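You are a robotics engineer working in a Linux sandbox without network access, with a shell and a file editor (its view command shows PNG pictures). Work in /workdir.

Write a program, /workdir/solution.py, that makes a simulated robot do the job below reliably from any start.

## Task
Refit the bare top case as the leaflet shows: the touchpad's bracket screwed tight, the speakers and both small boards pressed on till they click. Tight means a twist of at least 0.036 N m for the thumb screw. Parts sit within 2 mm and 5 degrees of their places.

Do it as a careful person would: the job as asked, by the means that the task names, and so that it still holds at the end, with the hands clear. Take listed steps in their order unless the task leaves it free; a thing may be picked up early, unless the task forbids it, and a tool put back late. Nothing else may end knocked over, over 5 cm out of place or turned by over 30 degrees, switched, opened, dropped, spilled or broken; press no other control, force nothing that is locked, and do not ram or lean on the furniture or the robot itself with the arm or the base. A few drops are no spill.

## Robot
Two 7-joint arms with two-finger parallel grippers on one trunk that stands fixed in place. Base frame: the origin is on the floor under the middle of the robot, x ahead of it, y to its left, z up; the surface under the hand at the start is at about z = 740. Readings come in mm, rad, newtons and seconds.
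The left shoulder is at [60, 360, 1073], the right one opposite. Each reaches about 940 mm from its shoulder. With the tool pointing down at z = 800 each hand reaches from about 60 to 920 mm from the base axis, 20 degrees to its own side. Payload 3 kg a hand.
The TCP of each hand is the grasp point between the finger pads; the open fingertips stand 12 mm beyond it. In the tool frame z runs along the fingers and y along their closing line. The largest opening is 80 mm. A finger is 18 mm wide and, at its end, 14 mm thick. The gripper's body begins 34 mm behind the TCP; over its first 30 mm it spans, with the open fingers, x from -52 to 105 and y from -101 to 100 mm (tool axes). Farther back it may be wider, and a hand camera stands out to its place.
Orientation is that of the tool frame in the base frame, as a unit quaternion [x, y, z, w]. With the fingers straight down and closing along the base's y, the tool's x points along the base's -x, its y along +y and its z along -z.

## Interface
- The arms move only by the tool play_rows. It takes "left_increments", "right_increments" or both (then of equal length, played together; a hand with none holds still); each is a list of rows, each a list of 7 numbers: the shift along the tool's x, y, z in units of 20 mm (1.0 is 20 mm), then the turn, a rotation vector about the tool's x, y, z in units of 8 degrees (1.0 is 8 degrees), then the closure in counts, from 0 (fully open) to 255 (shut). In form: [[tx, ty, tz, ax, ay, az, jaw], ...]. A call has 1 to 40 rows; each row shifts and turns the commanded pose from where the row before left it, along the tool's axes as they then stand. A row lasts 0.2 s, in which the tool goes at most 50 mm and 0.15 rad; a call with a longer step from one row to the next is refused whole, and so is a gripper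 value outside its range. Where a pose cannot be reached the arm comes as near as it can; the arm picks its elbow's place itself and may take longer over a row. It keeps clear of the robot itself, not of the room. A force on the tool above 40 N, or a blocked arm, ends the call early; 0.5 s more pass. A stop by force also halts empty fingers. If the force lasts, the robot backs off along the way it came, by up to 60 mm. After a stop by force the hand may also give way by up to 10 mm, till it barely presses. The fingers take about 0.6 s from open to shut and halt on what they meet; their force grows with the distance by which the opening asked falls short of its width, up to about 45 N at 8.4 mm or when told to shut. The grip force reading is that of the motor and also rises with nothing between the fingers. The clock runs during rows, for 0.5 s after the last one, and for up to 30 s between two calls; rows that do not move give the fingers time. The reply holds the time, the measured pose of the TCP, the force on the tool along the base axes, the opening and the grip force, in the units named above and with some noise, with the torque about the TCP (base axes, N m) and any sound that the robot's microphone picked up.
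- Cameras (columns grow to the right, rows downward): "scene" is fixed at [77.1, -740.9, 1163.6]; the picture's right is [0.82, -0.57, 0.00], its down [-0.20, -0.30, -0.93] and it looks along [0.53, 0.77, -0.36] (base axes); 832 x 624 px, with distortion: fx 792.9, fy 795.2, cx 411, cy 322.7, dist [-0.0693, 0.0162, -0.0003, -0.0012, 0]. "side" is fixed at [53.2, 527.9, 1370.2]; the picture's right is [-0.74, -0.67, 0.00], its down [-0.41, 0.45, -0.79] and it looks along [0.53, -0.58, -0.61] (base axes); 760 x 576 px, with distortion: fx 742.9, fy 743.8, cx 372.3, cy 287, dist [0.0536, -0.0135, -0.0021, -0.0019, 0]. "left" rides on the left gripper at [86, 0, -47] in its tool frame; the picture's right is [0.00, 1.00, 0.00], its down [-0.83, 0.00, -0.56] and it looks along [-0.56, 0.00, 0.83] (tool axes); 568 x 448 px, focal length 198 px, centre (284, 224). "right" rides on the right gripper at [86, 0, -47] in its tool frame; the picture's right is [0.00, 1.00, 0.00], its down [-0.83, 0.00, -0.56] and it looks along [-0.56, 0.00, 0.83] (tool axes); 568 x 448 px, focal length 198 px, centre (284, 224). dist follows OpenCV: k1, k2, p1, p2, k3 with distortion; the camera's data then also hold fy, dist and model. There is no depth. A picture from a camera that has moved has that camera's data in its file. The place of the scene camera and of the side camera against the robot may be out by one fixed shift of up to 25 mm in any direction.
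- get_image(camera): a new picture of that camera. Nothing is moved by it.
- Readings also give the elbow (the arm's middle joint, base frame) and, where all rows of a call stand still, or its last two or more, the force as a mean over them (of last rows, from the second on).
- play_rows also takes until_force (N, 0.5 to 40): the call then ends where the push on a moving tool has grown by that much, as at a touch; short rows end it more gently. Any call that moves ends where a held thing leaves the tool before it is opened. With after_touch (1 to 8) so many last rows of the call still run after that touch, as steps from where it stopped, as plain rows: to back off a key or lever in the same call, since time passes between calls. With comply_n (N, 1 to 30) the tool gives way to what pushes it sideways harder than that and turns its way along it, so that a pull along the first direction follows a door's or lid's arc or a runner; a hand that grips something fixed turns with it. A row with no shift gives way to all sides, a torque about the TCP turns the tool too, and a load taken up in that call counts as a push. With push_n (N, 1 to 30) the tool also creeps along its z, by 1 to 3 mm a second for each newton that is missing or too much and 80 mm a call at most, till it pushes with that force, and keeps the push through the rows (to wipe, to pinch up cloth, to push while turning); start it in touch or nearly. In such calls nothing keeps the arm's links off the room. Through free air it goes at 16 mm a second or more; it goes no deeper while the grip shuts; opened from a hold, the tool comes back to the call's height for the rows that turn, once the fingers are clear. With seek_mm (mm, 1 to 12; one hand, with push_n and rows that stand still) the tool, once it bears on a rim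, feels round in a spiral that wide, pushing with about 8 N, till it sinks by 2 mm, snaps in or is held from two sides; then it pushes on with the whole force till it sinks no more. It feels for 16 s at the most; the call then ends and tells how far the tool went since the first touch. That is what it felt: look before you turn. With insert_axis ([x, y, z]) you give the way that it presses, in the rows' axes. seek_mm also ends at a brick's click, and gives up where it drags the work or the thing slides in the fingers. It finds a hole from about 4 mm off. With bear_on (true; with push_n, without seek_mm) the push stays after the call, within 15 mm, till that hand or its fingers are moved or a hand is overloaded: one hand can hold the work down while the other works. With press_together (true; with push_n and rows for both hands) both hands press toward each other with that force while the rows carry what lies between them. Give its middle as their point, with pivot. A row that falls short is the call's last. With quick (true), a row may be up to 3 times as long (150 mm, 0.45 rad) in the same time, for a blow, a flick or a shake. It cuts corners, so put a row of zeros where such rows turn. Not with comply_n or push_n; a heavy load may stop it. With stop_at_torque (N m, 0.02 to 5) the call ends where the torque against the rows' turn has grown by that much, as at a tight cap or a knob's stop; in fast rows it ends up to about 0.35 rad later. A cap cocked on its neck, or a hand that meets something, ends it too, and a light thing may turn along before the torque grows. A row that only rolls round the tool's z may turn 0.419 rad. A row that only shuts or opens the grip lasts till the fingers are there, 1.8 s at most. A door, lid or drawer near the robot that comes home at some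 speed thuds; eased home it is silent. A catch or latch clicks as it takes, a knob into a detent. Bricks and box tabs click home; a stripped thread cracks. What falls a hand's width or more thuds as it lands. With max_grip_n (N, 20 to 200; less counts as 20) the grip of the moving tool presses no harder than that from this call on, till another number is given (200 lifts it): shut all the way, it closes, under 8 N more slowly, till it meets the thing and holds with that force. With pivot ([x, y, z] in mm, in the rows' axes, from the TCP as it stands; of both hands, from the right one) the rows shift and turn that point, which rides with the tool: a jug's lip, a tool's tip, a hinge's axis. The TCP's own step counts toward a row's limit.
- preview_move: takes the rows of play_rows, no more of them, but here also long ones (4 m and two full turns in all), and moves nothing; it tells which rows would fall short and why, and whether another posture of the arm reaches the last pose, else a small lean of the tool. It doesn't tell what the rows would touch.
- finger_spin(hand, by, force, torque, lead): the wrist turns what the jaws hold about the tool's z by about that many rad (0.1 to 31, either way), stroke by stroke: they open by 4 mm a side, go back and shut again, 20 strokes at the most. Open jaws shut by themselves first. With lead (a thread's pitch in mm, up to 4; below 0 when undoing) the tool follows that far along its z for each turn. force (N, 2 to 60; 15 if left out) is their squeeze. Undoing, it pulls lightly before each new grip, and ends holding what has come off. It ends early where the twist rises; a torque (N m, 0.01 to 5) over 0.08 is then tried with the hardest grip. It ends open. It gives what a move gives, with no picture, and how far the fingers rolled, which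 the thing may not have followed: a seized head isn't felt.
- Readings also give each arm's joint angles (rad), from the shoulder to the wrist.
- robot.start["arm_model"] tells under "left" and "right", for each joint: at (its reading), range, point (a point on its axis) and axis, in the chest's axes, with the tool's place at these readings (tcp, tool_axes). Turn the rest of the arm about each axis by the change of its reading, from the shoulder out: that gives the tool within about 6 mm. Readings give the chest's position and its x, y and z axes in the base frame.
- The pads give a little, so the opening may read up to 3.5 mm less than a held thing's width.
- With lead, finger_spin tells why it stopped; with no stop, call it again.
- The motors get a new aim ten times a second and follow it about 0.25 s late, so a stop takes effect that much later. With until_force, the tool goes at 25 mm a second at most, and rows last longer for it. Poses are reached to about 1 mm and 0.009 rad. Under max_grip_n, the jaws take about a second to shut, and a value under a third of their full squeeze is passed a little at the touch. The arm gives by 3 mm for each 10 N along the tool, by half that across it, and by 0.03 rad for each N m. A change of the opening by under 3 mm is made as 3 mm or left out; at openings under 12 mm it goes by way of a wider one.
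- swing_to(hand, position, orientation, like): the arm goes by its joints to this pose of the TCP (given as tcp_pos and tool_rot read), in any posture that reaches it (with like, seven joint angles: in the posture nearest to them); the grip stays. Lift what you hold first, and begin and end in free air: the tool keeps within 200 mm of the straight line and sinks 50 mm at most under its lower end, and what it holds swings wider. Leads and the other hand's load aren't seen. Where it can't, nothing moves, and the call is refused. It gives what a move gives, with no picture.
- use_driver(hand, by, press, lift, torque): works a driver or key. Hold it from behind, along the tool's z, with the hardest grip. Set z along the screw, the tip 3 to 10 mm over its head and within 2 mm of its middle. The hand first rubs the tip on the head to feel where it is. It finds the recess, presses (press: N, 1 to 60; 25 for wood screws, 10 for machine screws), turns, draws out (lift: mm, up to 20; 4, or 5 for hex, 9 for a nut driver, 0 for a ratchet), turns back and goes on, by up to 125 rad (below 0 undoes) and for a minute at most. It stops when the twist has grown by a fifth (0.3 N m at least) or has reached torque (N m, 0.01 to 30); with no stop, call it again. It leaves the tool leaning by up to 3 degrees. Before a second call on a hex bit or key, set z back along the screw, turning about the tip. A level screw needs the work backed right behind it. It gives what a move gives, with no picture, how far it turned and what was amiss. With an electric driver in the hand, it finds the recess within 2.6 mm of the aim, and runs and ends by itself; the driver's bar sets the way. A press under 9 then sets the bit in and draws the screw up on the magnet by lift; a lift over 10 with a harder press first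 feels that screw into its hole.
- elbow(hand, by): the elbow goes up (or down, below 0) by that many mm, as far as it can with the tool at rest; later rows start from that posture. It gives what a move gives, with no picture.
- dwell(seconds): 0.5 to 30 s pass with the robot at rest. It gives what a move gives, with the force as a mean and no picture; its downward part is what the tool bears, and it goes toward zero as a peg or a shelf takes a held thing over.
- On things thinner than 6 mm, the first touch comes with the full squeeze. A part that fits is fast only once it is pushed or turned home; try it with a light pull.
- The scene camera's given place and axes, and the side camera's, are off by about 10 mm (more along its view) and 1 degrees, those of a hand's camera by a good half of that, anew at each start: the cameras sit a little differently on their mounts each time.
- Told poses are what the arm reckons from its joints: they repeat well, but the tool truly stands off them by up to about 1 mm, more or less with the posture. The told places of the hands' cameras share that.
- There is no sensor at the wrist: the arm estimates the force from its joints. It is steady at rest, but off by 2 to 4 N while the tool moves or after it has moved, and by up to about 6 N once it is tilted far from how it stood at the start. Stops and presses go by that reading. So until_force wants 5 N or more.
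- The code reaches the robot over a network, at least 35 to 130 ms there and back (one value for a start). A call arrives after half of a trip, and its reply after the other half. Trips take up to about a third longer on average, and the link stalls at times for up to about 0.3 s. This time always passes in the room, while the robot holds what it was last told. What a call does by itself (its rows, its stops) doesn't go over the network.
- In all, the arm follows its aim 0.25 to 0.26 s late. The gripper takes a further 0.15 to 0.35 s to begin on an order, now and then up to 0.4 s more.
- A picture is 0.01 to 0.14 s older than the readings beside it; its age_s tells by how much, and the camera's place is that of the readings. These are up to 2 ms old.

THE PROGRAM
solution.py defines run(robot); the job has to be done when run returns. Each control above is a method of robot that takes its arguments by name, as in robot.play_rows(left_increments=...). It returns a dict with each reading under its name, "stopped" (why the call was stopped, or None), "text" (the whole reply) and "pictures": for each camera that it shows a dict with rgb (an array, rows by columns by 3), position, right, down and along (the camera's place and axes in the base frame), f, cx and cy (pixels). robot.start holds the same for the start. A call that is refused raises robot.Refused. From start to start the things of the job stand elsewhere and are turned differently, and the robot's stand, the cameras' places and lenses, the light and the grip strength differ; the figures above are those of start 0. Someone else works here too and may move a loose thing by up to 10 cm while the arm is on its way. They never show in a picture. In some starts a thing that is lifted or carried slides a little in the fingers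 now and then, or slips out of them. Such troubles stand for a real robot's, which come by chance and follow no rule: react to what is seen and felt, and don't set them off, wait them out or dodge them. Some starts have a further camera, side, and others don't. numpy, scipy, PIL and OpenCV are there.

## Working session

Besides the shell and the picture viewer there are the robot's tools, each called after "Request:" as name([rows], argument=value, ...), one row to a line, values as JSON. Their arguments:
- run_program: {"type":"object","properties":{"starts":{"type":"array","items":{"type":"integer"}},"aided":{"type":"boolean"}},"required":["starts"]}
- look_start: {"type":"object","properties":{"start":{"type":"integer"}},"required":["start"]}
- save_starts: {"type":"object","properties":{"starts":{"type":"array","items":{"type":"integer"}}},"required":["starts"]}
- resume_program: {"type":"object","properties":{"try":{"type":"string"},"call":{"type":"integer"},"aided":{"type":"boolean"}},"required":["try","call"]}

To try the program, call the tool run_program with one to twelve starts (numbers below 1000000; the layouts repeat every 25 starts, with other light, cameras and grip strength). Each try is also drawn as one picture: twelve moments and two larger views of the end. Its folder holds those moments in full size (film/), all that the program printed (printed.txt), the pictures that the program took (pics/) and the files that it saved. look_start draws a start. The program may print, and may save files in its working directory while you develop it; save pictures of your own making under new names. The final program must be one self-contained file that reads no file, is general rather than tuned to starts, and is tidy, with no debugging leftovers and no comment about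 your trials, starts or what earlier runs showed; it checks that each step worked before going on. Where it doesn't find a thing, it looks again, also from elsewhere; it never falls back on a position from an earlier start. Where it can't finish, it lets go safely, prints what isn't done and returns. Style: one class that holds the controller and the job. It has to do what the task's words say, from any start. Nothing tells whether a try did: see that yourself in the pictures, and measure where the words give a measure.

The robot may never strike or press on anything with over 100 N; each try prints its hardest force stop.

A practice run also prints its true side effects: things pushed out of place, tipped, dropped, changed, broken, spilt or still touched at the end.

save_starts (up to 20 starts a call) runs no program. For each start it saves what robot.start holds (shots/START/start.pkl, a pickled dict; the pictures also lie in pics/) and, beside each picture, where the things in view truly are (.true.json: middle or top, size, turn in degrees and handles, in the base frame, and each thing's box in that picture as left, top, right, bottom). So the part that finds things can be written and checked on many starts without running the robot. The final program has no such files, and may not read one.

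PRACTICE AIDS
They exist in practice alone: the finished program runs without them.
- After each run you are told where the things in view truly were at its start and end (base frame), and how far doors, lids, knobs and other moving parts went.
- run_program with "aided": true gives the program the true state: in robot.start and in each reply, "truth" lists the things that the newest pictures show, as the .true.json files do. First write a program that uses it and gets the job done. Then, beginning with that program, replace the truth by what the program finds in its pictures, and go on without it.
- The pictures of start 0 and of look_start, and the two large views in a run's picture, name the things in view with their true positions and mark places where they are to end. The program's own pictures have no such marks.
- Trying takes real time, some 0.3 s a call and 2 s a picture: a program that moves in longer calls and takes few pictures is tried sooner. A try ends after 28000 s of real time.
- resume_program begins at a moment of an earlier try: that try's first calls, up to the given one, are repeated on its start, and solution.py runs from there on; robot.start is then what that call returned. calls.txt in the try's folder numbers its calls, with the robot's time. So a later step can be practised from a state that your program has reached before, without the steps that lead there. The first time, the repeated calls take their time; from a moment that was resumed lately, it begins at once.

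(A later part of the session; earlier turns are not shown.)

```bash
cd /workdir; wc -l src/*; cat build.sh; cat src/a_geometry.py src/b_shapes.py src/c_models.py
```

```text
   89 src/a_geometry.py
  138 src/b_shapes.py
  118 src/c_models.py
  308 src/d_vision.py
   59 src/e_grips.py
  722 src/f_class.py
 1434 total
#!/bin/bash
cd /workdir; cat src/[a-f]_*.py > solution.py
[ "$1" = dev ] && cat dev/harness.py >> solution.py
python -c "import ast;ast.parse(open('solution.py').read())" && wc -l solution.py
"""Refit a laptop's top case with two arms, guided by the cameras on their hands."""
import math
from contextlib import suppress
from functools import partial
from itertools import product
from types import SimpleNamespace as Record

import cv2
import numpy as np
from scipy import fft
from scipy.optimize import least_squares
from scipy.spatial.transform import Rotation


# ---------------------------------------------------------------- poses (mm, degrees)

def turn(*vector):
    """Rotation matrix of a rotation vector."""
    return cv2.Rodrigues(np.radians(np.array(vector, float)))[0]


def pose(position=(0, 0, 0), rotation=np.eye(3)):
    matrix = np.eye(4)
    matrix[:3, :3], matrix[:3, 3] = rotation, position
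    return matrix


def level(x, y, z, yaw=0):
    return pose((x, y, z), turn(0, 0, yaw))


def tipped(angle):
    return pose(rotation=turn(0, angle, 0))


def nudge(six):
    """Pose of a shift and a rotation vector."""
    return pose(six[:3], turn(*six[3:6]))


def six_of(matrix):
    return np.r_[matrix[:3, 3], Rotation.from_matrix(matrix[:3, :3]).as_rotvec(degrees=True)]


def inverse(matrix):
    return pose(-matrix[:3, 3] @ matrix[:3, :3], matrix[:3, :3].T)


def moved(matrix, points):
    return np.asarray(points, float) @ matrix[:3, :3].T + matrix[:3, 3]


def carried(matrices, points):
    """The same points at each of several poses."""
    matrices = np.asarray(matrices)
    return points @ matrices[:, :3, :3].transpose(0, 2, 1) + matrices[:, None, :3, 3]


def shifted(matrix, shift):
    return pose(shift) @ matrix


def raised(matrix, height):
    return shifted(matrix, (0, 0, height))


def heading(matrix):
    return math.degrees(math.atan2(matrix[1, 0] - matrix[0, 1], matrix[0, 0] + matrix[1, 1]))


def tilt(matrix):
    return math.degrees(math.acos(np.clip(matrix[2, 2], -1, 1)))


def wrapped(angle, period=360):
    return (angle + period / 2) % period - period / 2


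def apart(a, b):
    """Distance of two poses as seen from above."""
    return math.hypot(*(a[:2, 3] - b[:2, 3]))


def around(matrix, radius):
    """The square area (x from, x to, y from, y to) about a pose."""
    x, y = matrix[:2, 3]
    return x - radius, x + radius, y - radius, y + radius



# ---------------------------------------------------------------- shapes
# A shape is a list of solids and of points on its edges. A solid is (x, y, half length, half
# width, bottom, top, round); an edge point is (place, direction, side it is seen from).

def line(a, b, seen_from=(0, 0, 0), step=2.0):
    a, b = np.array(a, float), np.array(b, float)
    length = np.linalg.norm(b - a)
    count = max(2, round(length / step))
    along = np.arange(1, count + 1)[:, None] / (count + 1)
    return np.hstack([a + along * (b - a), np.tile(np.r_[(b - a) / length, seen_from], (count, 1))])


def outline(x, y, a, b, z, side=0, step=2.0):
    """A rectangle; side 1 keeps the edges that face the eye, side -1 the others."""
    corners = np.array([(x - a, y - b, z), (x + a, y - b, z), (x + a, y + b, z), (x - a, y + b, z)])
    outward = side * np.array([(0, -1, 0), (1, 0, 0), (0, 1, 0), (-1, 0, 0)])
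    return np.vstack([line(corners[i], corners[(i + 1) % 4], outward[i], step) for i in range(4)])


def circle(x, y, radius, z, side=0, count=None):
    angle = np.linspace(0, 2 * np.pi, count or max(10, round(4 * radius)), endpoint=False)
    cos, sin, zero = np.cos(angle), np.sin(angle), 0 * angle
    return np.c_[x + radius * cos, y + radius * sin, z + zero, -sin, cos, zero, side * cos, side * sin, zero]


def mark(*edges):
    return [], np.vstack(edges)


def plate(x, y, a, b, bottom, top, step=2.0):
    """A box so thin that the two edges of a side merge in a picture."""
    edges = [outline(x, y, a, b, top, -1, step), outline(x, y, a, b, (bottom + top) / 2, 1, step)]
    return [(x, y, a, b, bottom, top, 0)], np.vstack(edges)


def block(x, y, a, b, bottom, top, step=2.0):
    edges = [outline(x, y, a, b, top, 0, step), outline(x, y, a, b, bottom, 1, step)]
    edges += [line((x + i * a, y + j * b, bottom), (x + i * a, y + j * b, top)) for i in (-1, 1) for j in (-1, 1)]
    return [(x, y, a, b, bottom, top, 0)], np.vstack(edges)


def flange(x, half, bottom, top):
    edges = [line((x, -half, top), (x, half, top), step=4)]
    edges += [line((x, y, bottom), (x, y, top)) for y in (-half, half)]
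    return [(x, 0, 0.5, half, bottom, top, 0)], np.vstack(edges)


def drum(x, y, radius, bottom, top, count=None):
    edges = [circle(x, y, radius, top, 0, count), circle(x, y, radius, bottom, 0, count)]
    return [(x, y, radius, radius, bottom, top, 1)], np.vstack(edges)


def solid(x, y, a, b, bottom, top, is_round=0):
    return [(x, y, a, b, bottom, top, is_round)], np.zeros((0, 9))


def stadium(radius, straight, z):
    ends = circle(0, 0, radius, z, count=18)
    ends[:, 1] += straight * np.sign(ends[:, 1])
    return np.vstack([ends] + [line((x, -straight, z), (x, straight, z)) for x in (-radius, radius)])


def shape(*pieces, flanks=False):
    return Record(solids=np.array([s for piece in pieces for s in piece[0]], float).reshape(-1, 7),
                  edges=np.vstack([piece[1] for piece in pieces]), flanks=flanks)


def hidden(solids, eye, points):
    """Which points lie behind or inside one of the solids, as seen from the eye."""
    ray = (points - eye)[:, None, :]
    ray = np.where(np.abs(ray) < 1e-6, 1e-6, ray)
    middle = np.c_[solids[:, :2], solids[:, 4:6].mean(1)] - eye
    half = np.c_[solids[:, 2:4], (solids[:, 5] - solids[:, 4]) / 2] - 0.08
    enter = (middle / ray - half / np.abs(ray)).max(2)
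    leave = (middle / ray + half / np.abs(ray)).min(2)
    square = (ray[..., :2] ** 2).sum(2)
    nearest = (ray[..., :2] * middle[:, :2]).sum(2) / square
    chord = np.sqrt(np.maximum(nearest ** 2 - ((middle[:, :2] ** 2).sum(1) - half[:, 0] ** 2) / square, 0))
    is_round = solids[:, 6] > 0
    enter = np.where(is_round, np.maximum(enter, nearest - chord), enter)
    leave = np.where(is_round, np.minimum(leave, nearest + chord), leave)
    return ((enter < leave) & (enter < 1) & (leave > 0)).any(1)


def contour(form, eye):
    """Places and directions of the edge points that an eye sees, in the shape's frame."""
    edges = [form.edges]
    for x, y, radius, _, bottom, top, is_round in form.solids if form.flanks else ():
        distance = math.hypot(eye[0] - x, eye[1] - y)
        if is_round and distance > 2 * radius:
            for sign in (-1, 1):
                angle = math.atan2(eye[1] - y, eye[0] - x) + sign * math.acos(radius / distance)
                at = (x + radius * math.cos(angle), y + radius * math.sin(angle))
                edges.append(line((*at, bottom), (*at, top), step=1))
    edges = np.vstack(edges)
    edges = edges[((eye - edges[:, :3]) * edges[:, 6:]).sum(1) >= 0]
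    if len(form.solids):
        edges = edges[~hidden(form.solids, eye, edges[:, :3])]
    return edges[:, :3], edges[:, 3:6]


def clearance(things, points):
    """The least gap between things and each set of points; a gap upward counts double."""
    least = np.full(points.shape[:-2], 40.0)
    for thing in things:
        local = np.moveaxis(moved(inverse(thing.pose), points), -1, 0)
        low, high = local.reshape(3, -1).min(1), local.reshape(3, -1).max(1)
        for x, y, a, b, bottom, top, is_round in thing.form.solids:
            if max(x - a - high[0], low[0] - x - a, y - b - high[1], low[1] - y - b, 2 * (low[2] - top)) < 40:
                dx, dy = np.abs(local[0] - x), np.abs(local[1] - y)
                beside = np.hypot(dx, dy) - a if is_round else np.maximum(dx - a, dy - b)
                above = np.maximum(2 * (local[2] - top), bottom - 6 - local[2])
                least = np.minimum(least, np.maximum(beside, above).min(-1))
    return least


def surface(things, points):
    """The height of the things' tops at points (x, y)."""
    heights = np.zeros(points.shape[:-1])
    for thing in things:
        local = (points - thing.pose[:2, 3]) @ thing.pose[:2, :2]
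        for x, y, a, b, _, top, _ in thing.form.solids:
            inside = (np.abs(local - (x, y)) < (a, b)).all(-1)
            heights = np.maximum(heights, inside * (thing.pose[2, 3] + top))
    return heights


def cloud(xs, ys, zs):
    return np.stack(np.meshgrid(xs, ys, zs), -1).reshape(-1, 3).astype(float)


def underside(form):
    """Points that cover the bottoms of a shape's solids."""
    return np.vstack([cloud(np.linspace(x - a, x + a, 2 + int(a / 4)), np.linspace(y - b, y + b, 2 + int(b / 4)), [z])
                      for x, y, a, b, z, _, _ in form.solids])


# ---------------------------------------------------------------- the case, the job board and the parts
# The case's frame lies in the middle of its floor, x toward the keyboard. A part's frame lies in the
# middle of its bottom, y along it; a screw's in the middle of its head, z away from the shank.

BOTH = (-1, 1)
BENCH_HEIGHT = 740
BENCH, MAT = -12.5, -4.5
WINDOW_X = -50.15
HOLES = [(WINDOW_X + x, y) for y in (54.5, -54.5) for x in (18, -18)]
PINS = [(WINDOW_X, 54.5), (WINDOW_X, -54.5), (46, 78), (46, -78), (-31, 122), (-31, 88), (-31, -84), (-31, -126),
        (-69, 131.7), (-69, 78.3), (-69, -78.3), (-69, -131.7)]

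CASE = shape(mark(outline(35.95, 0, 44.03, 131.05, 0.5, step=4), outline(16.48, -1.27, 17.85, 66.9, 0.9, step=3),
                  outline(66.67, 43.25, 6.5, 9.3, 0.9), outline(WINDOW_X, 0, 22.35, 41.4, 0, 1, 3),
                  outline(0, 0, 93.6, 143.6, 3.7, -1, 5), *[circle(*hole, 3.5, 2.7, -1, 16) for hole in HOLES],
                  *[circle(*hole, 1.25, 2.7, 0, 8) for hole in HOLES]))
GROUND = shape(solid(0, 0, 2000, 2000, -99, BENCH), solid(-35, 0, 170, 390, -99, MAT),
               solid(-83, 0, 10.6, 143.6, -99, 0), solid(32.9, 0, 60.7, 143.6, -99, 0.5),
               *[solid(0, side * 92.5, 93.6, 51.1, -99, 0) for side in BOTH])
FIXTURES = shape(*[solid(side * 91, 0, 3, 144, MAT, 3.7) for side in BOTH],
                 *[solid(0, side * 142.5, 94, 1.5, MAT, 3.7) for side in BOTH],
                 *[solid(i * 88, j * 140, 12, 14, MAT, 3) for i in BOTH for j in BOTH],
                 *[solid(*pin, 1.5, 1.5, 0, 9, 1) for pin in PINS], *[solid(*hole, 3.5, 3.5, 0, 2.7, 1) for hole in HOLES],
                 solid(75, -248, 10, 65, MAT, 8), solid(50, 237, 13, 25, MAT, 4), solid(-45, 250, 17, 36, MAT, 4),
                 solid(-106.7, -225, 14, 9, MAT, 4), solid(-103.3, -325, 14, 9, MAT, 4), solid(120, 330, 14, 43, MAT, 42),
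                 solid(0, 750, 400, 300, BENCH, 120), solid(0, -820, 400, 300, BENCH, 60))
LEAFLET = shape(mark(line((0, -210, 0), (0, 210, 0), step=6),
                     *[line((0, side * 210, 0), (135, side * 210, 265), step=6) for side in BOTH]))
LEAFLET_ROOM, UNSEEN_LEAFLET_ROOM = (
    shape(*[solid(90 + z / 2, 0, 100, half, z, z + 20) for z in range(0, 280, 20)]) for half in (245, 400))

SCREW = shape(drum(0, 0, 4.8, -3.3, 3.3, 28), drum(0, 0, 1.15, -7.7, -3.3, 4), flanks=True)
SCREW_HEAD = shape(drum(0, 0, 4.8, -3.3, 3.3, 28), flanks=True)
THUMB_SCREW = Record(form=SCREW, depth=2)
UPRIGHT, LEANING, LYING, UPSIDE_DOWN = 0, 46, 90, 180
SCREW_HEIGHT = {UPRIGHT: 7.7, LEANING: 5.9, LYING: 4.9, UPSIDE_DOWN: 3.4}
SCREW_STARTED, SCREW_TIGHT = 10.5, 7.5

# Of each part: the height of its main edges; where along it, from which sides, how wide and how far
# above its bottom the fingers take it; and how far it sinks onto its place from the first possible touch.
TOUCHPAD = Record(
    form=shape(plate(0, 0, 26, 46, 4.2, 5.2, 3), plate(0, 0, 18.05, 36.05, 5.2, 6.3, 3),
               block(0, 18, 6.9, 6.9, 6.3, 15), solid(0, 0, 22, 41, 0, 4)),
    plane=5.5, grips=[18], yaws=(0, 90, 180, 270), width=14, tip=8.5, depth=4.5, symmetric=False, clicks=False)
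BRACKET = Record(
    form=shape(plate(0, 0, 27, 60.9, 0, 1.1, 4), *[flange(side * 26.3, 30, 1.1, 6.8) for side in BOTH],
               mark(outline(0, 18, 9.9, 9.9, 1.1), outline(0, -18.1, 2.1, 18.1, 1.1, step=3),
                    *[circle(x, y, 1.9 if x else 1.6, 1.1) for x in (-18, 0, 18) for y in (-54.45, 54.45)])),
    plane=1, grips=[0, -15, 15], yaws=(90, 270), width=54, tip=2.2, depth=8.5, symmetric=False, clicks=False)
SPEAKER = Record(
    form=shape(block(0, 0, 8.15, 21.55, 0, 9.15), *[solid(0, side * 26.8, 5.4, 5.4, 0, 2.6, 1) for side in BOTH],
               mark(stadium(6, 7.15, 9.15), stadium(3.3, 7.15, 9.15),
                    *[circle(0, side * 26.8, radius, 2.65) for side in BOTH for radius in (1.9, 5.4)])),
    plane=9, grips=[0], yaws=(90, 270), width=16.5, tip=4.4, depth=8, symmetric=True, clicks=True)
POWER_BOARD = Record(
    form=shape(plate(0, 0, 9.05, 22, 0.8, 1.2), block(0, 4.45, 6, 6.5, 1.2, 8.8), plate(0, -7.8, 2.7, 2.7, 2.6, 4.2),
               mark(*[circle(0, side * 17.05, 1.9, 1.2) for side in BOTH])),
    plane=2, grips=[4.45], yaws=(90, 270), width=12, tip=3.2, depth=6.5, symmetric=False, clicks=True)
PORT_BOARD = Record(
    form=shape(plate(0, 0, 12, 26, 0.8, 1.2), block(0, -6.7, 6.35, 7.6, 1.2, 8.2), block(0, 10.95, 7, 3, 1.2, 5),
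               mark(*[circle(0, side * 21, 1.9, 1.2) for side in BOTH])),
    plane=2, grips=[-6.7], yaws=(90, 270), width=13, tip=3.2, depth=6.5, symmetric=False, clicks=True)
BAR = Record(
    form=shape(plate(0, 0, 7.85, 84.8, 0, 1.3, 4), *[flange(side * 7.4, 59.8, 1.3, 7.4) for side in BOTH],
               mark(*[circle(0, side * 77.9, 2.1, 1.3, count=16) for side in BOTH])),
    plane=1, grips=[0, -25, 25, -45, 45], yaws=(90, 270), width=16, tip=2.4, depth=8, symmetric=True, clicks=False)

STEPS_BEFORE_SCREWS = [("touchpad", TOUCHPAD, (WINDOW_X, 0, -3.8)), ("bracket", BRACKET, (WINDOW_X, 0, 2.7))]
STEPS_AFTER_SCREWS = [("left speaker", SPEAKER, (-69, 105, 0.2)), ("right speaker", SPEAKER, (-69, -105, 0.2)),
                      ("power button board", POWER_BOARD, (-31.1, 105, 2)), ("port board", PORT_BOARD, (-31.1, -105, 2)),
                      ("support bar", BAR, (45.95, 0, 1))]


# ---------------------------------------------------------------- the hands

SIDE = {"left": 1, "right": -1}
OTHER = {"left": "right", "right": "left"}
DOWN = np.diag([-1.0, 1, -1])
FINGERTIP = 12.3
LEANS = (0, -8, -15, -20, 10, 20, 25, 30, 38)
CAMERA = pose((86, 0, -47), np.array([[0, -0.8269, -0.5623], [1, 0, 0], [0, -0.5623, 0.8269]]))


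def pointing(yaw, lean=0):
    """The tool's rotation: straight down, leant about the closing line, and turned about the vertical."""
    return turn(0, 0, yaw) @ turn(0, lean, 0) @ DOWN


def hand_points(closed, opened):
    """Points on the hand, in the tool's frame, while the jaws move between two openings."""
    inner, outer = closed / 2, opened / 2 + 14
    pad = np.linspace(inner, outer, math.ceil((outer - inner) / 3) + 1)
    finger = np.vstack([cloud(np.linspace(-9, 9, 7), pad, [FINGERTIP]), cloud((-9, 0, 9), (inner, outer), (7, 0)),
                        cloud((-11, 11), [outer + 5], [-8]), cloud((-12, 12), [outer + 16], [-20])])
    body = cloud((-35, 0, 35), np.linspace(-101, 101, 11), (-36, -95))
    camera = np.vstack([cloud([101], (-16, 16), [-36]), cloud([114], (-16, 16), [-62])])
    return np.vstack([finger, finger * (1, -1, 1), body, camera, circle(0, 0, 90, -115, count=12)[:, :3],
                      circle(0, 0, 100, -200, count=12)[:, :3]])


def hand_outlines(opening):
    """Corners of convex pieces that hide the room from the hand's camera."""
    pieces = [cloud((-33, 33), (-102, 102), (-33, -50))]
    for half, profile in ((10, [(-0.7, 13), (15, 13), (-0.7, -10), (19, -10)]), (12, [(16, -2), (4, -8), (20, -36), (43, -33)])):
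        pieces += [[(x, side * (opening / 2 + y), z) for x in (-half, half) for y, z in profile] for side in BOTH]
    return pieces


def pads(opening):
    """The edges of the finger pads that the hand's camera sees well."""
    edges = []
    for side in BOTH:
        a, b, c = side * (opening / 2 + np.array([0, 9, 14]))
        edges += [line((9.1, a, 9.7), (9.1, c, 9.7), step=0.5), line((9.1, b, -5), (9.1, b, 9.7), step=0.7),
                  line((9.1, c, -3), (9.1, c, 9.7), step=0.7), line((-9.4, a, -5), (-9.4, b, -5), step=0.5)]
    return shape(mark(*edges))
```

```bash
cd /workdir; cat src/d_vision.py src/e_grips.py
```

```text
# ---------------------------------------------------------------- vision
# A view holds a picture, its lens, the camera's pose and the pixels that the hand leaves free.

def view_of(picture, position, opening, mount):
    """The view of a hand camera's picture, taken with the TCP at a position."""
    left, _, right = np.linalg.svd(np.c_[picture["right"], picture["down"], picture["along"]])
    rotation = left @ right
    view = Record(image=np.asarray(picture["rgb"], np.float32), focal=picture["f"], opening=opening,
                  centre=np.array([picture["cx"], picture["cy"]]) - 0.5,
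                  told=pose(position + rotation @ CAMERA[:3, :3].T @ CAMERA[:3, 3], rotation))
    return mounted(view, mount)


def mounted(view, mount):
    """Give a view the pose of a camera that is off its drawn place by mount."""
    free = np.ones(view.image.shape[:2], np.uint8)
    for corners in hand_outlines(view.opening):
        pixels = project(view, moved(inverse(CAMERA @ mount), corners))
        cv2.fillConvexPoly(free, cv2.convexHull(pixels.round().astype(np.int32)), 0)
    view.camera, view.free = view.told @ mount, free > 0
    return view


def project(view, points):
    """Pixels of points given in the camera's frame."""
    return view.centre + view.focal * points[..., :2] / np.maximum(points[..., 2:], 1)


def sample(image, pixels):
    flat = pixels.astype(np.float32).reshape(pixels.shape[0], -1, 2)
    values = cv2.remap(image, flat, None, cv2.INTER_LINEAR, borderMode=cv2.BORDER_REPLICATE)
    return values.reshape(pixels.shape[:-1] + image.shape[2:])


def in_sight(view, pixels):
    """Which pixels lie in the picture and show nothing of the hand."""
    inside = ((pixels > 5) & (pixels < np.array(view.free.shape[::-1]) - 6)).all(-1)
    index = np.where(inside[..., None], pixels, 0).round().astype(int)
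    return inside & view.free[index[..., 1], index[..., 0]]


def visible(view, form, to_camera, blockers=()):
    """Edge points of a shape that a view shows: places, pixels and normals in the picture."""
    points, directions = contour(form, inverse(to_camera)[:3, 3])
    seen = moved(to_camera, points)
    pixels = project(view, seen)
    along = project(view, moved(to_camera, points + 0.1 * directions)) - pixels
    length = np.linalg.norm(along, axis=1)
    keep = in_sight(view, pixels) & (seen[:, 2] > 25) & (length > 0.02 * view.focal / np.abs(seen[:, 2]))
    for thing in blockers:
        to_thing = inverse(thing.pose) @ view.camera
        keep[keep] = ~hidden(thing.form.solids, to_thing[:3, 3], moved(to_thing, seen[keep]))
    along = along[keep] / length[keep, None]
    return points[keep], pixels[keep], along[:, ::-1] * (1, -1)


def trace(view, pixels, normals, reach):
    """The most likely edge along each normal: its offset in pixels and its contrast."""
    step = max(0.25, reach / 10)
    steps = np.arange(-reach - 4 * step, reach + 4.01 * step, step)
    across = pixels[:, None] + steps[:, None] * normals[:, None]
    along = (normals[:, ::-1] * (1, -1))[:, None]
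    profile = sum(sample(view.image, across + k * along) for k in (-0.8, 0, 0.8)) / 3
    slope = np.linalg.norm(profile[:, 4:] - profile[:, :-4], axis=2) / math.sqrt(3)
    slope = cv2.GaussianBlur(slope, (5, 1), 1.2)
    middle, steps = slope[:, 2:-2], steps[4:-4]
    peak = (middle >= slope[:, 1:-3]) & (middle >= slope[:, 3:-1])
    merit = peak * middle ** (0.5 if reach <= 2 else 1) * np.exp(-0.7 * (steps / reach) ** 2)
    best, row = merit.argmax(1), np.arange(len(slope))
    before, at, after = slope[row, best], slope[row, best + 2], slope[row, best + 4]
    refinement = np.clip((before - after) / np.minimum(before - 2 * at + after, -1e-3), -1, 1)
    return steps[best] + step * refinement, at * (merit[row, best] > 0)


def adjust(sightings, to_cameras, start, spread, reaches, blockers=()):
    """Fit parameters so that the edges of shapes meet those in the views.

    sightings are pairs of a shape and a view; to_cameras turns the parameters into the pose of each
    shape in its camera, and spread is how far each parameter may be from zero. Gives the parameters
    and the share of the edges that the pictures bear out.
    """
    values, support, count = np.array(start, float), 0.0, 0
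    for reach in reaches:
        matches, trusts, support, count = [], [], 0.0, 0
        for index, ((form, view), to_camera) in enumerate(zip(sightings, to_cameras(values))):
            points, pixels, normals = visible(view, form, to_camera, blockers)
            if len(points):
                offset, contrast = trace(view, pixels, normals, reach)
                matches.append((index, view, points, normals, (pixels * normals).sum(1) + offset))
                trusts.append(np.clip((contrast - 2) / 5, 0, 1))
                support += (trusts[-1] * np.exp(-(offset / 0.9) ** 2)).sum()
                count += len(points)
        if count < 12:
            return values, 0.0

        def errors(trial):
            poses = to_cameras(trial)
            return np.concatenate([(project(view, moved(poses[i], points)) * normals).sum(1) - found
                                   for i, view, points, normals, found in matches])

        trust, error = np.concatenate(trusts) / max(1, reach / 2) ** 2, errors(values)
        slopes = np.stack([(errors(values + step) - error) / 0.01 for step in 0.01 * np.eye(len(values))], 1)
        change, stiffness = np.zeros(len(values)), 1 / np.square(spread)
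        for width in (reach / 2, reach / 3, reach / 4, reach / 4):
            weight = trust / (1 + ((error + slopes @ change) / width) ** 2)
            change = -np.linalg.solve(slopes.T @ (slopes * weight[:, None]) + np.diag(stiffness),
                                      slopes.T @ (weight * error) + stiffness * values)
        values += change
    return values, support / count


def fit(form, guess, views, spread, reaches=(5, 3, 2, 1.5, 1.5), blockers=()):
    """The pose near a guess at which a shape fits the views, and how well it does."""
    cameras = [inverse(view.camera) @ guess for view in views]

    def to_cameras(values):
        change = nudge(values)
        return [camera @ change for camera in cameras]

    values, support = adjust([(form, view) for view in views], to_cameras, np.zeros(6), spread, reaches, blockers)
    return guess @ nudge(values), support


def grid(area, step):
    """Points (x, y) that cover an area (x from, x to, y from, y to)."""
    xs, ys = np.arange(area[0], area[1], step), np.arange(area[2], area[3], step)
    return np.stack(np.meshgrid(xs, ys, indexing="ij"), -1).astype(float)


def plan_view(view, points, height):
    """A view laid out on a grid at some height: colours, and where the view shows them."""
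    seen = moved(inverse(view.camera), np.dstack([points, np.broadcast_to(height, points.shape[:2])]))
    pixels = project(view, seen)
    return sample(view.image, pixels), in_sight(view, pixels) & (seen[..., 2] > 25)


def edge_field(views, points, height):
    """Edges of the views' plan as complex numbers whose angle is twice the edge's direction."""
    total, weights = 0, 1e-3
    for view in views:
        colours, shown = plan_view(view, points, height)
        dx, dy = (cv2.Sobel(colours, -1, *order, scale=1 / 8) for order in ((0, 1), (1, 0)))
        doubled = ((dx + 1j * dy) ** 2).mean(2)
        offset = np.linalg.norm(points - view.camera[:2, 3], axis=2)
        above = view.camera[2, 3] - height
        weight = shown * (100 * above / (offset ** 2 + above ** 2)) ** 2
        total = total + weight * doubled / (np.abs(doubled) + 30)
        weights = weights + weight
    return total / weights


def search(form, heights, views, area, yaws, step, count):
    """The best level poses of a shape in an area; heights are (of its frame, of its main edges)."""
    base, plane = heights
    points, directions = contour(form, np.array([0, 0, 1e4]))
    keep = (np.abs(points[:, 2] - plane) < 3.1) & (np.abs(directions[:, 2]) < 0.5)
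    places = (points[keep, 0] + 1j * points[keep, 1]) / step
    doubled = -(directions[keep, 0] + 1j * directions[keep, 1]) ** 2
    margin = math.ceil(np.abs(places).max()) + 2
    points = grid(np.array(area) + margin * step * np.array([-1, 1, -1, 1]), step)
    size = [fft.next_fast_len(n) for n in points.shape[:2]]
    blur = np.exp(-12 * (fft.fftfreq(size[0])[:, None] ** 2 + fft.fftfreq(size[1]) ** 2))
    spectrum = (fft.fft2(edge_field(views, points, base + plane), size) * blur).astype(np.complex64)
    points = points[margin:-margin, margin:-margin]
    best, best_yaw = np.zeros(points.shape[:2], np.float32), np.zeros(points.shape[:2])
    groups = [group for group in (doubled.real > 0, doubled.real <= 0) if group.any()]
    for yaw in yaws:
        spin, score = np.exp(1j * math.radians(yaw)), 1
        for group in groups:
            template, turned = np.zeros(size, np.complex64), places[group] * spin
            np.add.at(template, (turned.real.round().astype(int), turned.imag.round().astype(int)), doubled[group] * spin ** 2)
            match = fft.ifft2(spectrum * fft.fft2(template).conj()).real[margin:, margin:] / group.sum()
            score = score * np.maximum(match[:best.shape[0], :best.shape[1]], 0) ** (0.25 + group.mean() / 2)
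        best_yaw[score > best] = yaw
        best = np.maximum(best, score)
    return [level(*points[i, j], base, best_yaw[i, j]) for i, j in peaks(best, round(6 / step), count)]


def peaks(score, radius, count):
    """Indices of the highest local maxima of a map."""
    score = score.astype(np.float32)
    tops = np.argwhere((score >= cv2.dilate(score, np.ones((2 * radius + 1,) * 2))) & (score > 0))
    return tops[np.argsort(-score[tops[:, 0], tops[:, 1]])[:count]]


def calibrate(views, case):
    """Find a camera's mount from its views of the case, taken from far to near with open jaws."""
    values, spread = np.zeros(12), np.array([8, 8, 8, 1, 1, 1, 20, 20, 1.5, 0.05, 0.05, 2])
    seen = []

    def to_cameras(trial):
        cases = [inverse(view.told @ nudge(trial[:6])) @ case @ nudge(trial[6:]) for view in views]
        return cases + [inverse(CAMERA @ nudge(trial[:6]))] * len(views)

    def misfit(trial):
        gaps = [six_of(inverse(found) @ expected) * (1, 1, 1, 2, 2, 2) * support ** 2
                for (found, support), expected in zip(seen, to_cameras(trial))]
        return np.concatenate(gaps + [trial / spread])

    for view in views:
        mounted(view, nudge(values[:6]))
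        guesses = [case @ nudge(values[6:])]
        for lift in (0,) if seen else (-8, 0, 8):
            yaws = heading(guesses[0]) + np.arange(-2, 3)
            guesses += search(CASE, (guesses[0][2, 3] + lift, 0.5), [view], around(guesses[0], 30), yaws, 2, 1)
        found, support = best_of(fit(CASE, guess, [view], (5, 5, 5, 1, 1, 1), (5, 4, 3, 2, 1.5)) for guess in guesses)
        seen.append((inverse(view.camera) @ found, support))
        values = least_squares(misfit, values, loss="soft_l1").x
    sightings = [(CASE, mounted(view, nudge(values[:6]))) for view in views]
    values, _ = adjust(sightings, to_cameras, values, spread, (3, 2))
    sightings += [(pads(view.opening), Record(**{**vars(view), "free": np.ones_like(view.free)})) for view in views]
    values, support = adjust(sightings, to_cameras, values, spread, (4, 3, 2, 1.5, 1.5))
    return nudge(values[:6]), case @ nudge(values[6:]), support


def best_of(fits):
    return max(fits, key=lambda found: found[1], default=(None, 0))


def nearest_views(views, position, count=3):
    """The views that show a point best."""
    def distance(view):
        seen = moved(inverse(view.camera), position)
        return np.linalg.norm(seen) + 1000 * (seen[2] < 25 or not in_sight(view, project(view, seen)))
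    return sorted(views, key=distance)[:count]


def fit_part(kind, guess, views, blockers=()):
    """Fit a part either way round; it lies level unless it fits clearly better aslant."""
    views = nearest_views(views, guess[:3, 3])
    aslant, support = best_of(fit(kind.form, guess @ level(0, 0, 0, yaw), views, (3, 3, 3, 4, 4, 4), (6, 4, 3, 2, 1.5, 1.5), blockers)
                              for yaw in ((0,) if kind.symmetric else (0, 180)))
    flat = fit(kind.form, level(*aslant[:3, 3], heading(aslant)), views, (2, 2, 2, 0.1, 0.1, 2), (3, 2, 1.5, 1.5), blockers)
    return flat if flat[1] > support - 0.07 else (aslant, support)


def find_part(kind, views, area, floor, others):
    """The pose and support of what looks most like a part in an area and is none of some other things."""
    yaws = np.arange(-90, 90 if kind.symmetric else 270, 230 / kind.form.edges[:, 1].max())
    fits = []
    for lift in (-3, 0.5, 4, 8):
        guesses = search(kind.form, (floor + lift, kind.plane), views, area, yaws, 1.5, 40)
        guesses = [guess for guess in guesses if all(apart(guess, other.pose) > 16 for other in others if other.form is not SCREW)]
        fits += [fit_part(kind, guess, views) for guess in guesses[:8]]
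    return best_of(fits)


def dark_spots(views, points):
    """How much each point looks like the middle of a dark thing of a screw head's size."""
    total, weights = 0, 0.2
    for view in views:
        light = np.log(cv2.GaussianBlur(view.image.max(2), (0, 0), 0.7) + 12)
        seen = moved(inverse(view.camera), points).astype(np.float32)
        distance = np.linalg.norm(seen, axis=-1, keepdims=True)
        across = np.cross(seen, np.float32([0, 1, 0]))
        across /= np.linalg.norm(across, axis=-1, keepdims=True)
        upward = np.cross(seen / distance, across)
        core, ring = (np.stack([project(view, seen + radius * (math.cos(angle) * across + math.sin(angle) * upward))
                                for angle in np.arange(count) * 2 * np.pi / count], -2) for radius, count in ((2.5, 5), (9, 10)))
        darkness = np.sort(sample(light, ring))[..., 1:4].mean(-1) - sample(light, core).mean(-1)
        weight = in_sight(view, core).all(-1) * (seen[..., 2] > 25) * np.minimum(220 / distance[..., 0], 1.3) ** 2
        total, weights = total + weight * np.clip(darkness, -0.2, 0.8), weights + weight
    return total / weights


def edge_picture(view):
    """A view's edges as vectors of up to unit length whose angle is twice that of the edge's normal."""
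    dx, dy = (cv2.Sobel(view.image, -1, *order, scale=1 / 8) for order in ((1, 0), (0, 1)))
    doubled = ((dx + 1j * dy) ** 2).mean(2)
    doubled /= np.abs(doubled) + 12 * np.sqrt(np.abs(doubled)) + 1e-6
    return np.dstack([doubled.real, doubled.imag]).astype(np.float32)


def fit_screw(views, position, floors):
    """The pose of a screw that rests on one of the floors near a position, and how well it fits."""
    shifts, edges = cloud(np.arange(-6, 6.1, 0.6), np.arange(-6, 6.1, 0.6), (-0.4, 0.4)), list(map(edge_picture, views))

    def best_shift(guess):
        total, count = np.zeros(len(shifts)), 1
        for view, edge in zip(views, edges):
            to_camera = inverse(view.camera)
            _, pixels, normals = visible(view, SCREW, to_camera @ guess)
            if len(pixels):
                slide = project(view, moved(to_camera, guess[:3, 3] + shifts)) - project(view, moved(to_camera, guess[:3, 3]))
                doubled = np.c_[normals[:, 0] ** 2 - normals[:, 1] ** 2, 2 * normals.prod(1)]
                total, count = total + (sample(edge, pixels + slide[:, None]) * doubled).sum((1, 2)), count + len(pixels)
        return shifted(guess, shifts[total.argmax()]), total.max() / count

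    fits = []
    for ground in np.unique(surface(floors, position[:2] + shifts[:, :2]).round()):
        for angle, height in SCREW_HEIGHT.items():
            guess, score = best_of(best_shift(level(*position[:2], ground + height, yaw) @ tipped(angle))
                                   for yaw in (range(0, 360, 12) if angle % 180 else [0]))
            found, support = fit(SCREW, guess, views, screw_spread(guess), [1.5] * 3)
            rests = abs(surface(floors, found[:2, 3]) - ground) < 1.5
            fits.append((found, score + support / 2 - 0.15 * (not rests)))
    return best_of(fits)


def screw_spread(screw):
    """How far a screw may be off its pose: it turns only about the vertical."""
    return np.r_[1, 1, 1, 0.1 + 3 * np.abs(screw[2, :3]) * (1, 1, 0)]


def posture(screw):
    return min(SCREW_HEIGHT, key=lambda angle: abs(angle - tilt(screw)))


# ---------------------------------------------------------------- grips
# A grip is the tool's pose in a thing's frame, once that frame is spun about its z as symmetry allows.

def grip(tool, width, opening, spin=0, cost=0.0, entry=0):
    """entry is how far back along its x the tool comes down before it slides to the grip."""
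    return Record(tool=tool, width=width, opening=opening, spin=level(0, 0, 0, spin), cost=cost, entry=entry)


def part_grips(kind):
    grips = []
    for along, yaw, lean in product(kind.grips, kind.yaws, LEANS):
        rotation = pointing(yaw, lean)
        middle = rotation @ (-np.clip(lean / 4, -4, 6), 0, FINGERTIP)
        corner = rotation @ (-9 * np.sign(lean), 0, FINGERTIP)
        tool = pose((-middle[0], along - middle[1], kind.tip - corner[2]), rotation)
        grips.append(grip(tool, kind.width, kind.width + 8, cost=abs(along - kind.grips[0]) / 20))
    return grips


def screw_tool(angle, yaw, lean, aside, reach):
    """The tool at a tipped screw: its head lies aside along the tool's x, and the fingertips reach past it."""
    rotation = turn(0, -angle, 0) @ pointing(yaw, lean)
    return pose(-rotation @ (aside, 0, FINGERTIP - reach), rotation)


def driving_grips():
    return [grip(screw_tool(UPRIGHT, 0, 0, 0, 1.6), 9.6, 14, spin) for spin in range(0, 360, 15)]


def head_grips(angle, squarely=False):
    """Grips on a screw's head; squarely is across the plane in which it is tipped."""
    turns = [(0, yaw) if angle % 180 else (yaw, 0) for yaw in range(0, 360, 180 if squarely else 15)]
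    grips, most = [], 3.5 if angle % 180 else 1.6
    for (spin, yaw), lean, aside in product(turns, LEANS, (0, -3, 3, -5, 5)):
        corner = (9 + aside * np.sign(lean)) * math.sin(math.radians(abs(lean)))
        reach = min(most, (SCREW_HEIGHT[angle] - 1.3 - corner) / math.cos(math.radians(lean)))
        if reach > most - 1.1:
            cost = abs(aside) / 3 + 2 * abs(math.sin(math.radians(2 * yaw))) + most - reach
            grips.append(grip(screw_tool(angle, yaw, lean, aside, reach), 9.6, 16, spin, cost))
    return grips


def shank_grips(angle):
    if angle == LYING:
        return [grip(screw_tool(LYING, 0, 0, -12.3, 3.6), 2.3, 8, entry=1.8)]
    return [grip(screw_tool(UPSIDE_DOWN, 180, 0, 0, -3.8), 2.3, 12, spin) for spin in range(0, 360, 15)]


def pushers():
    """Poses of the shut fingers that push a screw's head at the origin along x."""
    tools = []
    for (yaw, lean), aside, height in product([(90, 0), (270, 0), *product((0, 180), LEANS)], range(-10, 11, 5), (-3, -1, 1, 2.5)):
        rotation = pointing(yaw, lean)
        edge = max(cloud((-9, 9), (-14, 14), [FINGERTIP]) @ rotation.T, key=lambda corner: corner[0])
        overhang = max(0, rotation[0, 2] / rotation[2, 2] * (5 - height))
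        tools.append(pose((-8.5 - overhang - edge[0], aside, height - edge[2]), rotation))
    return np.array(tools)
```

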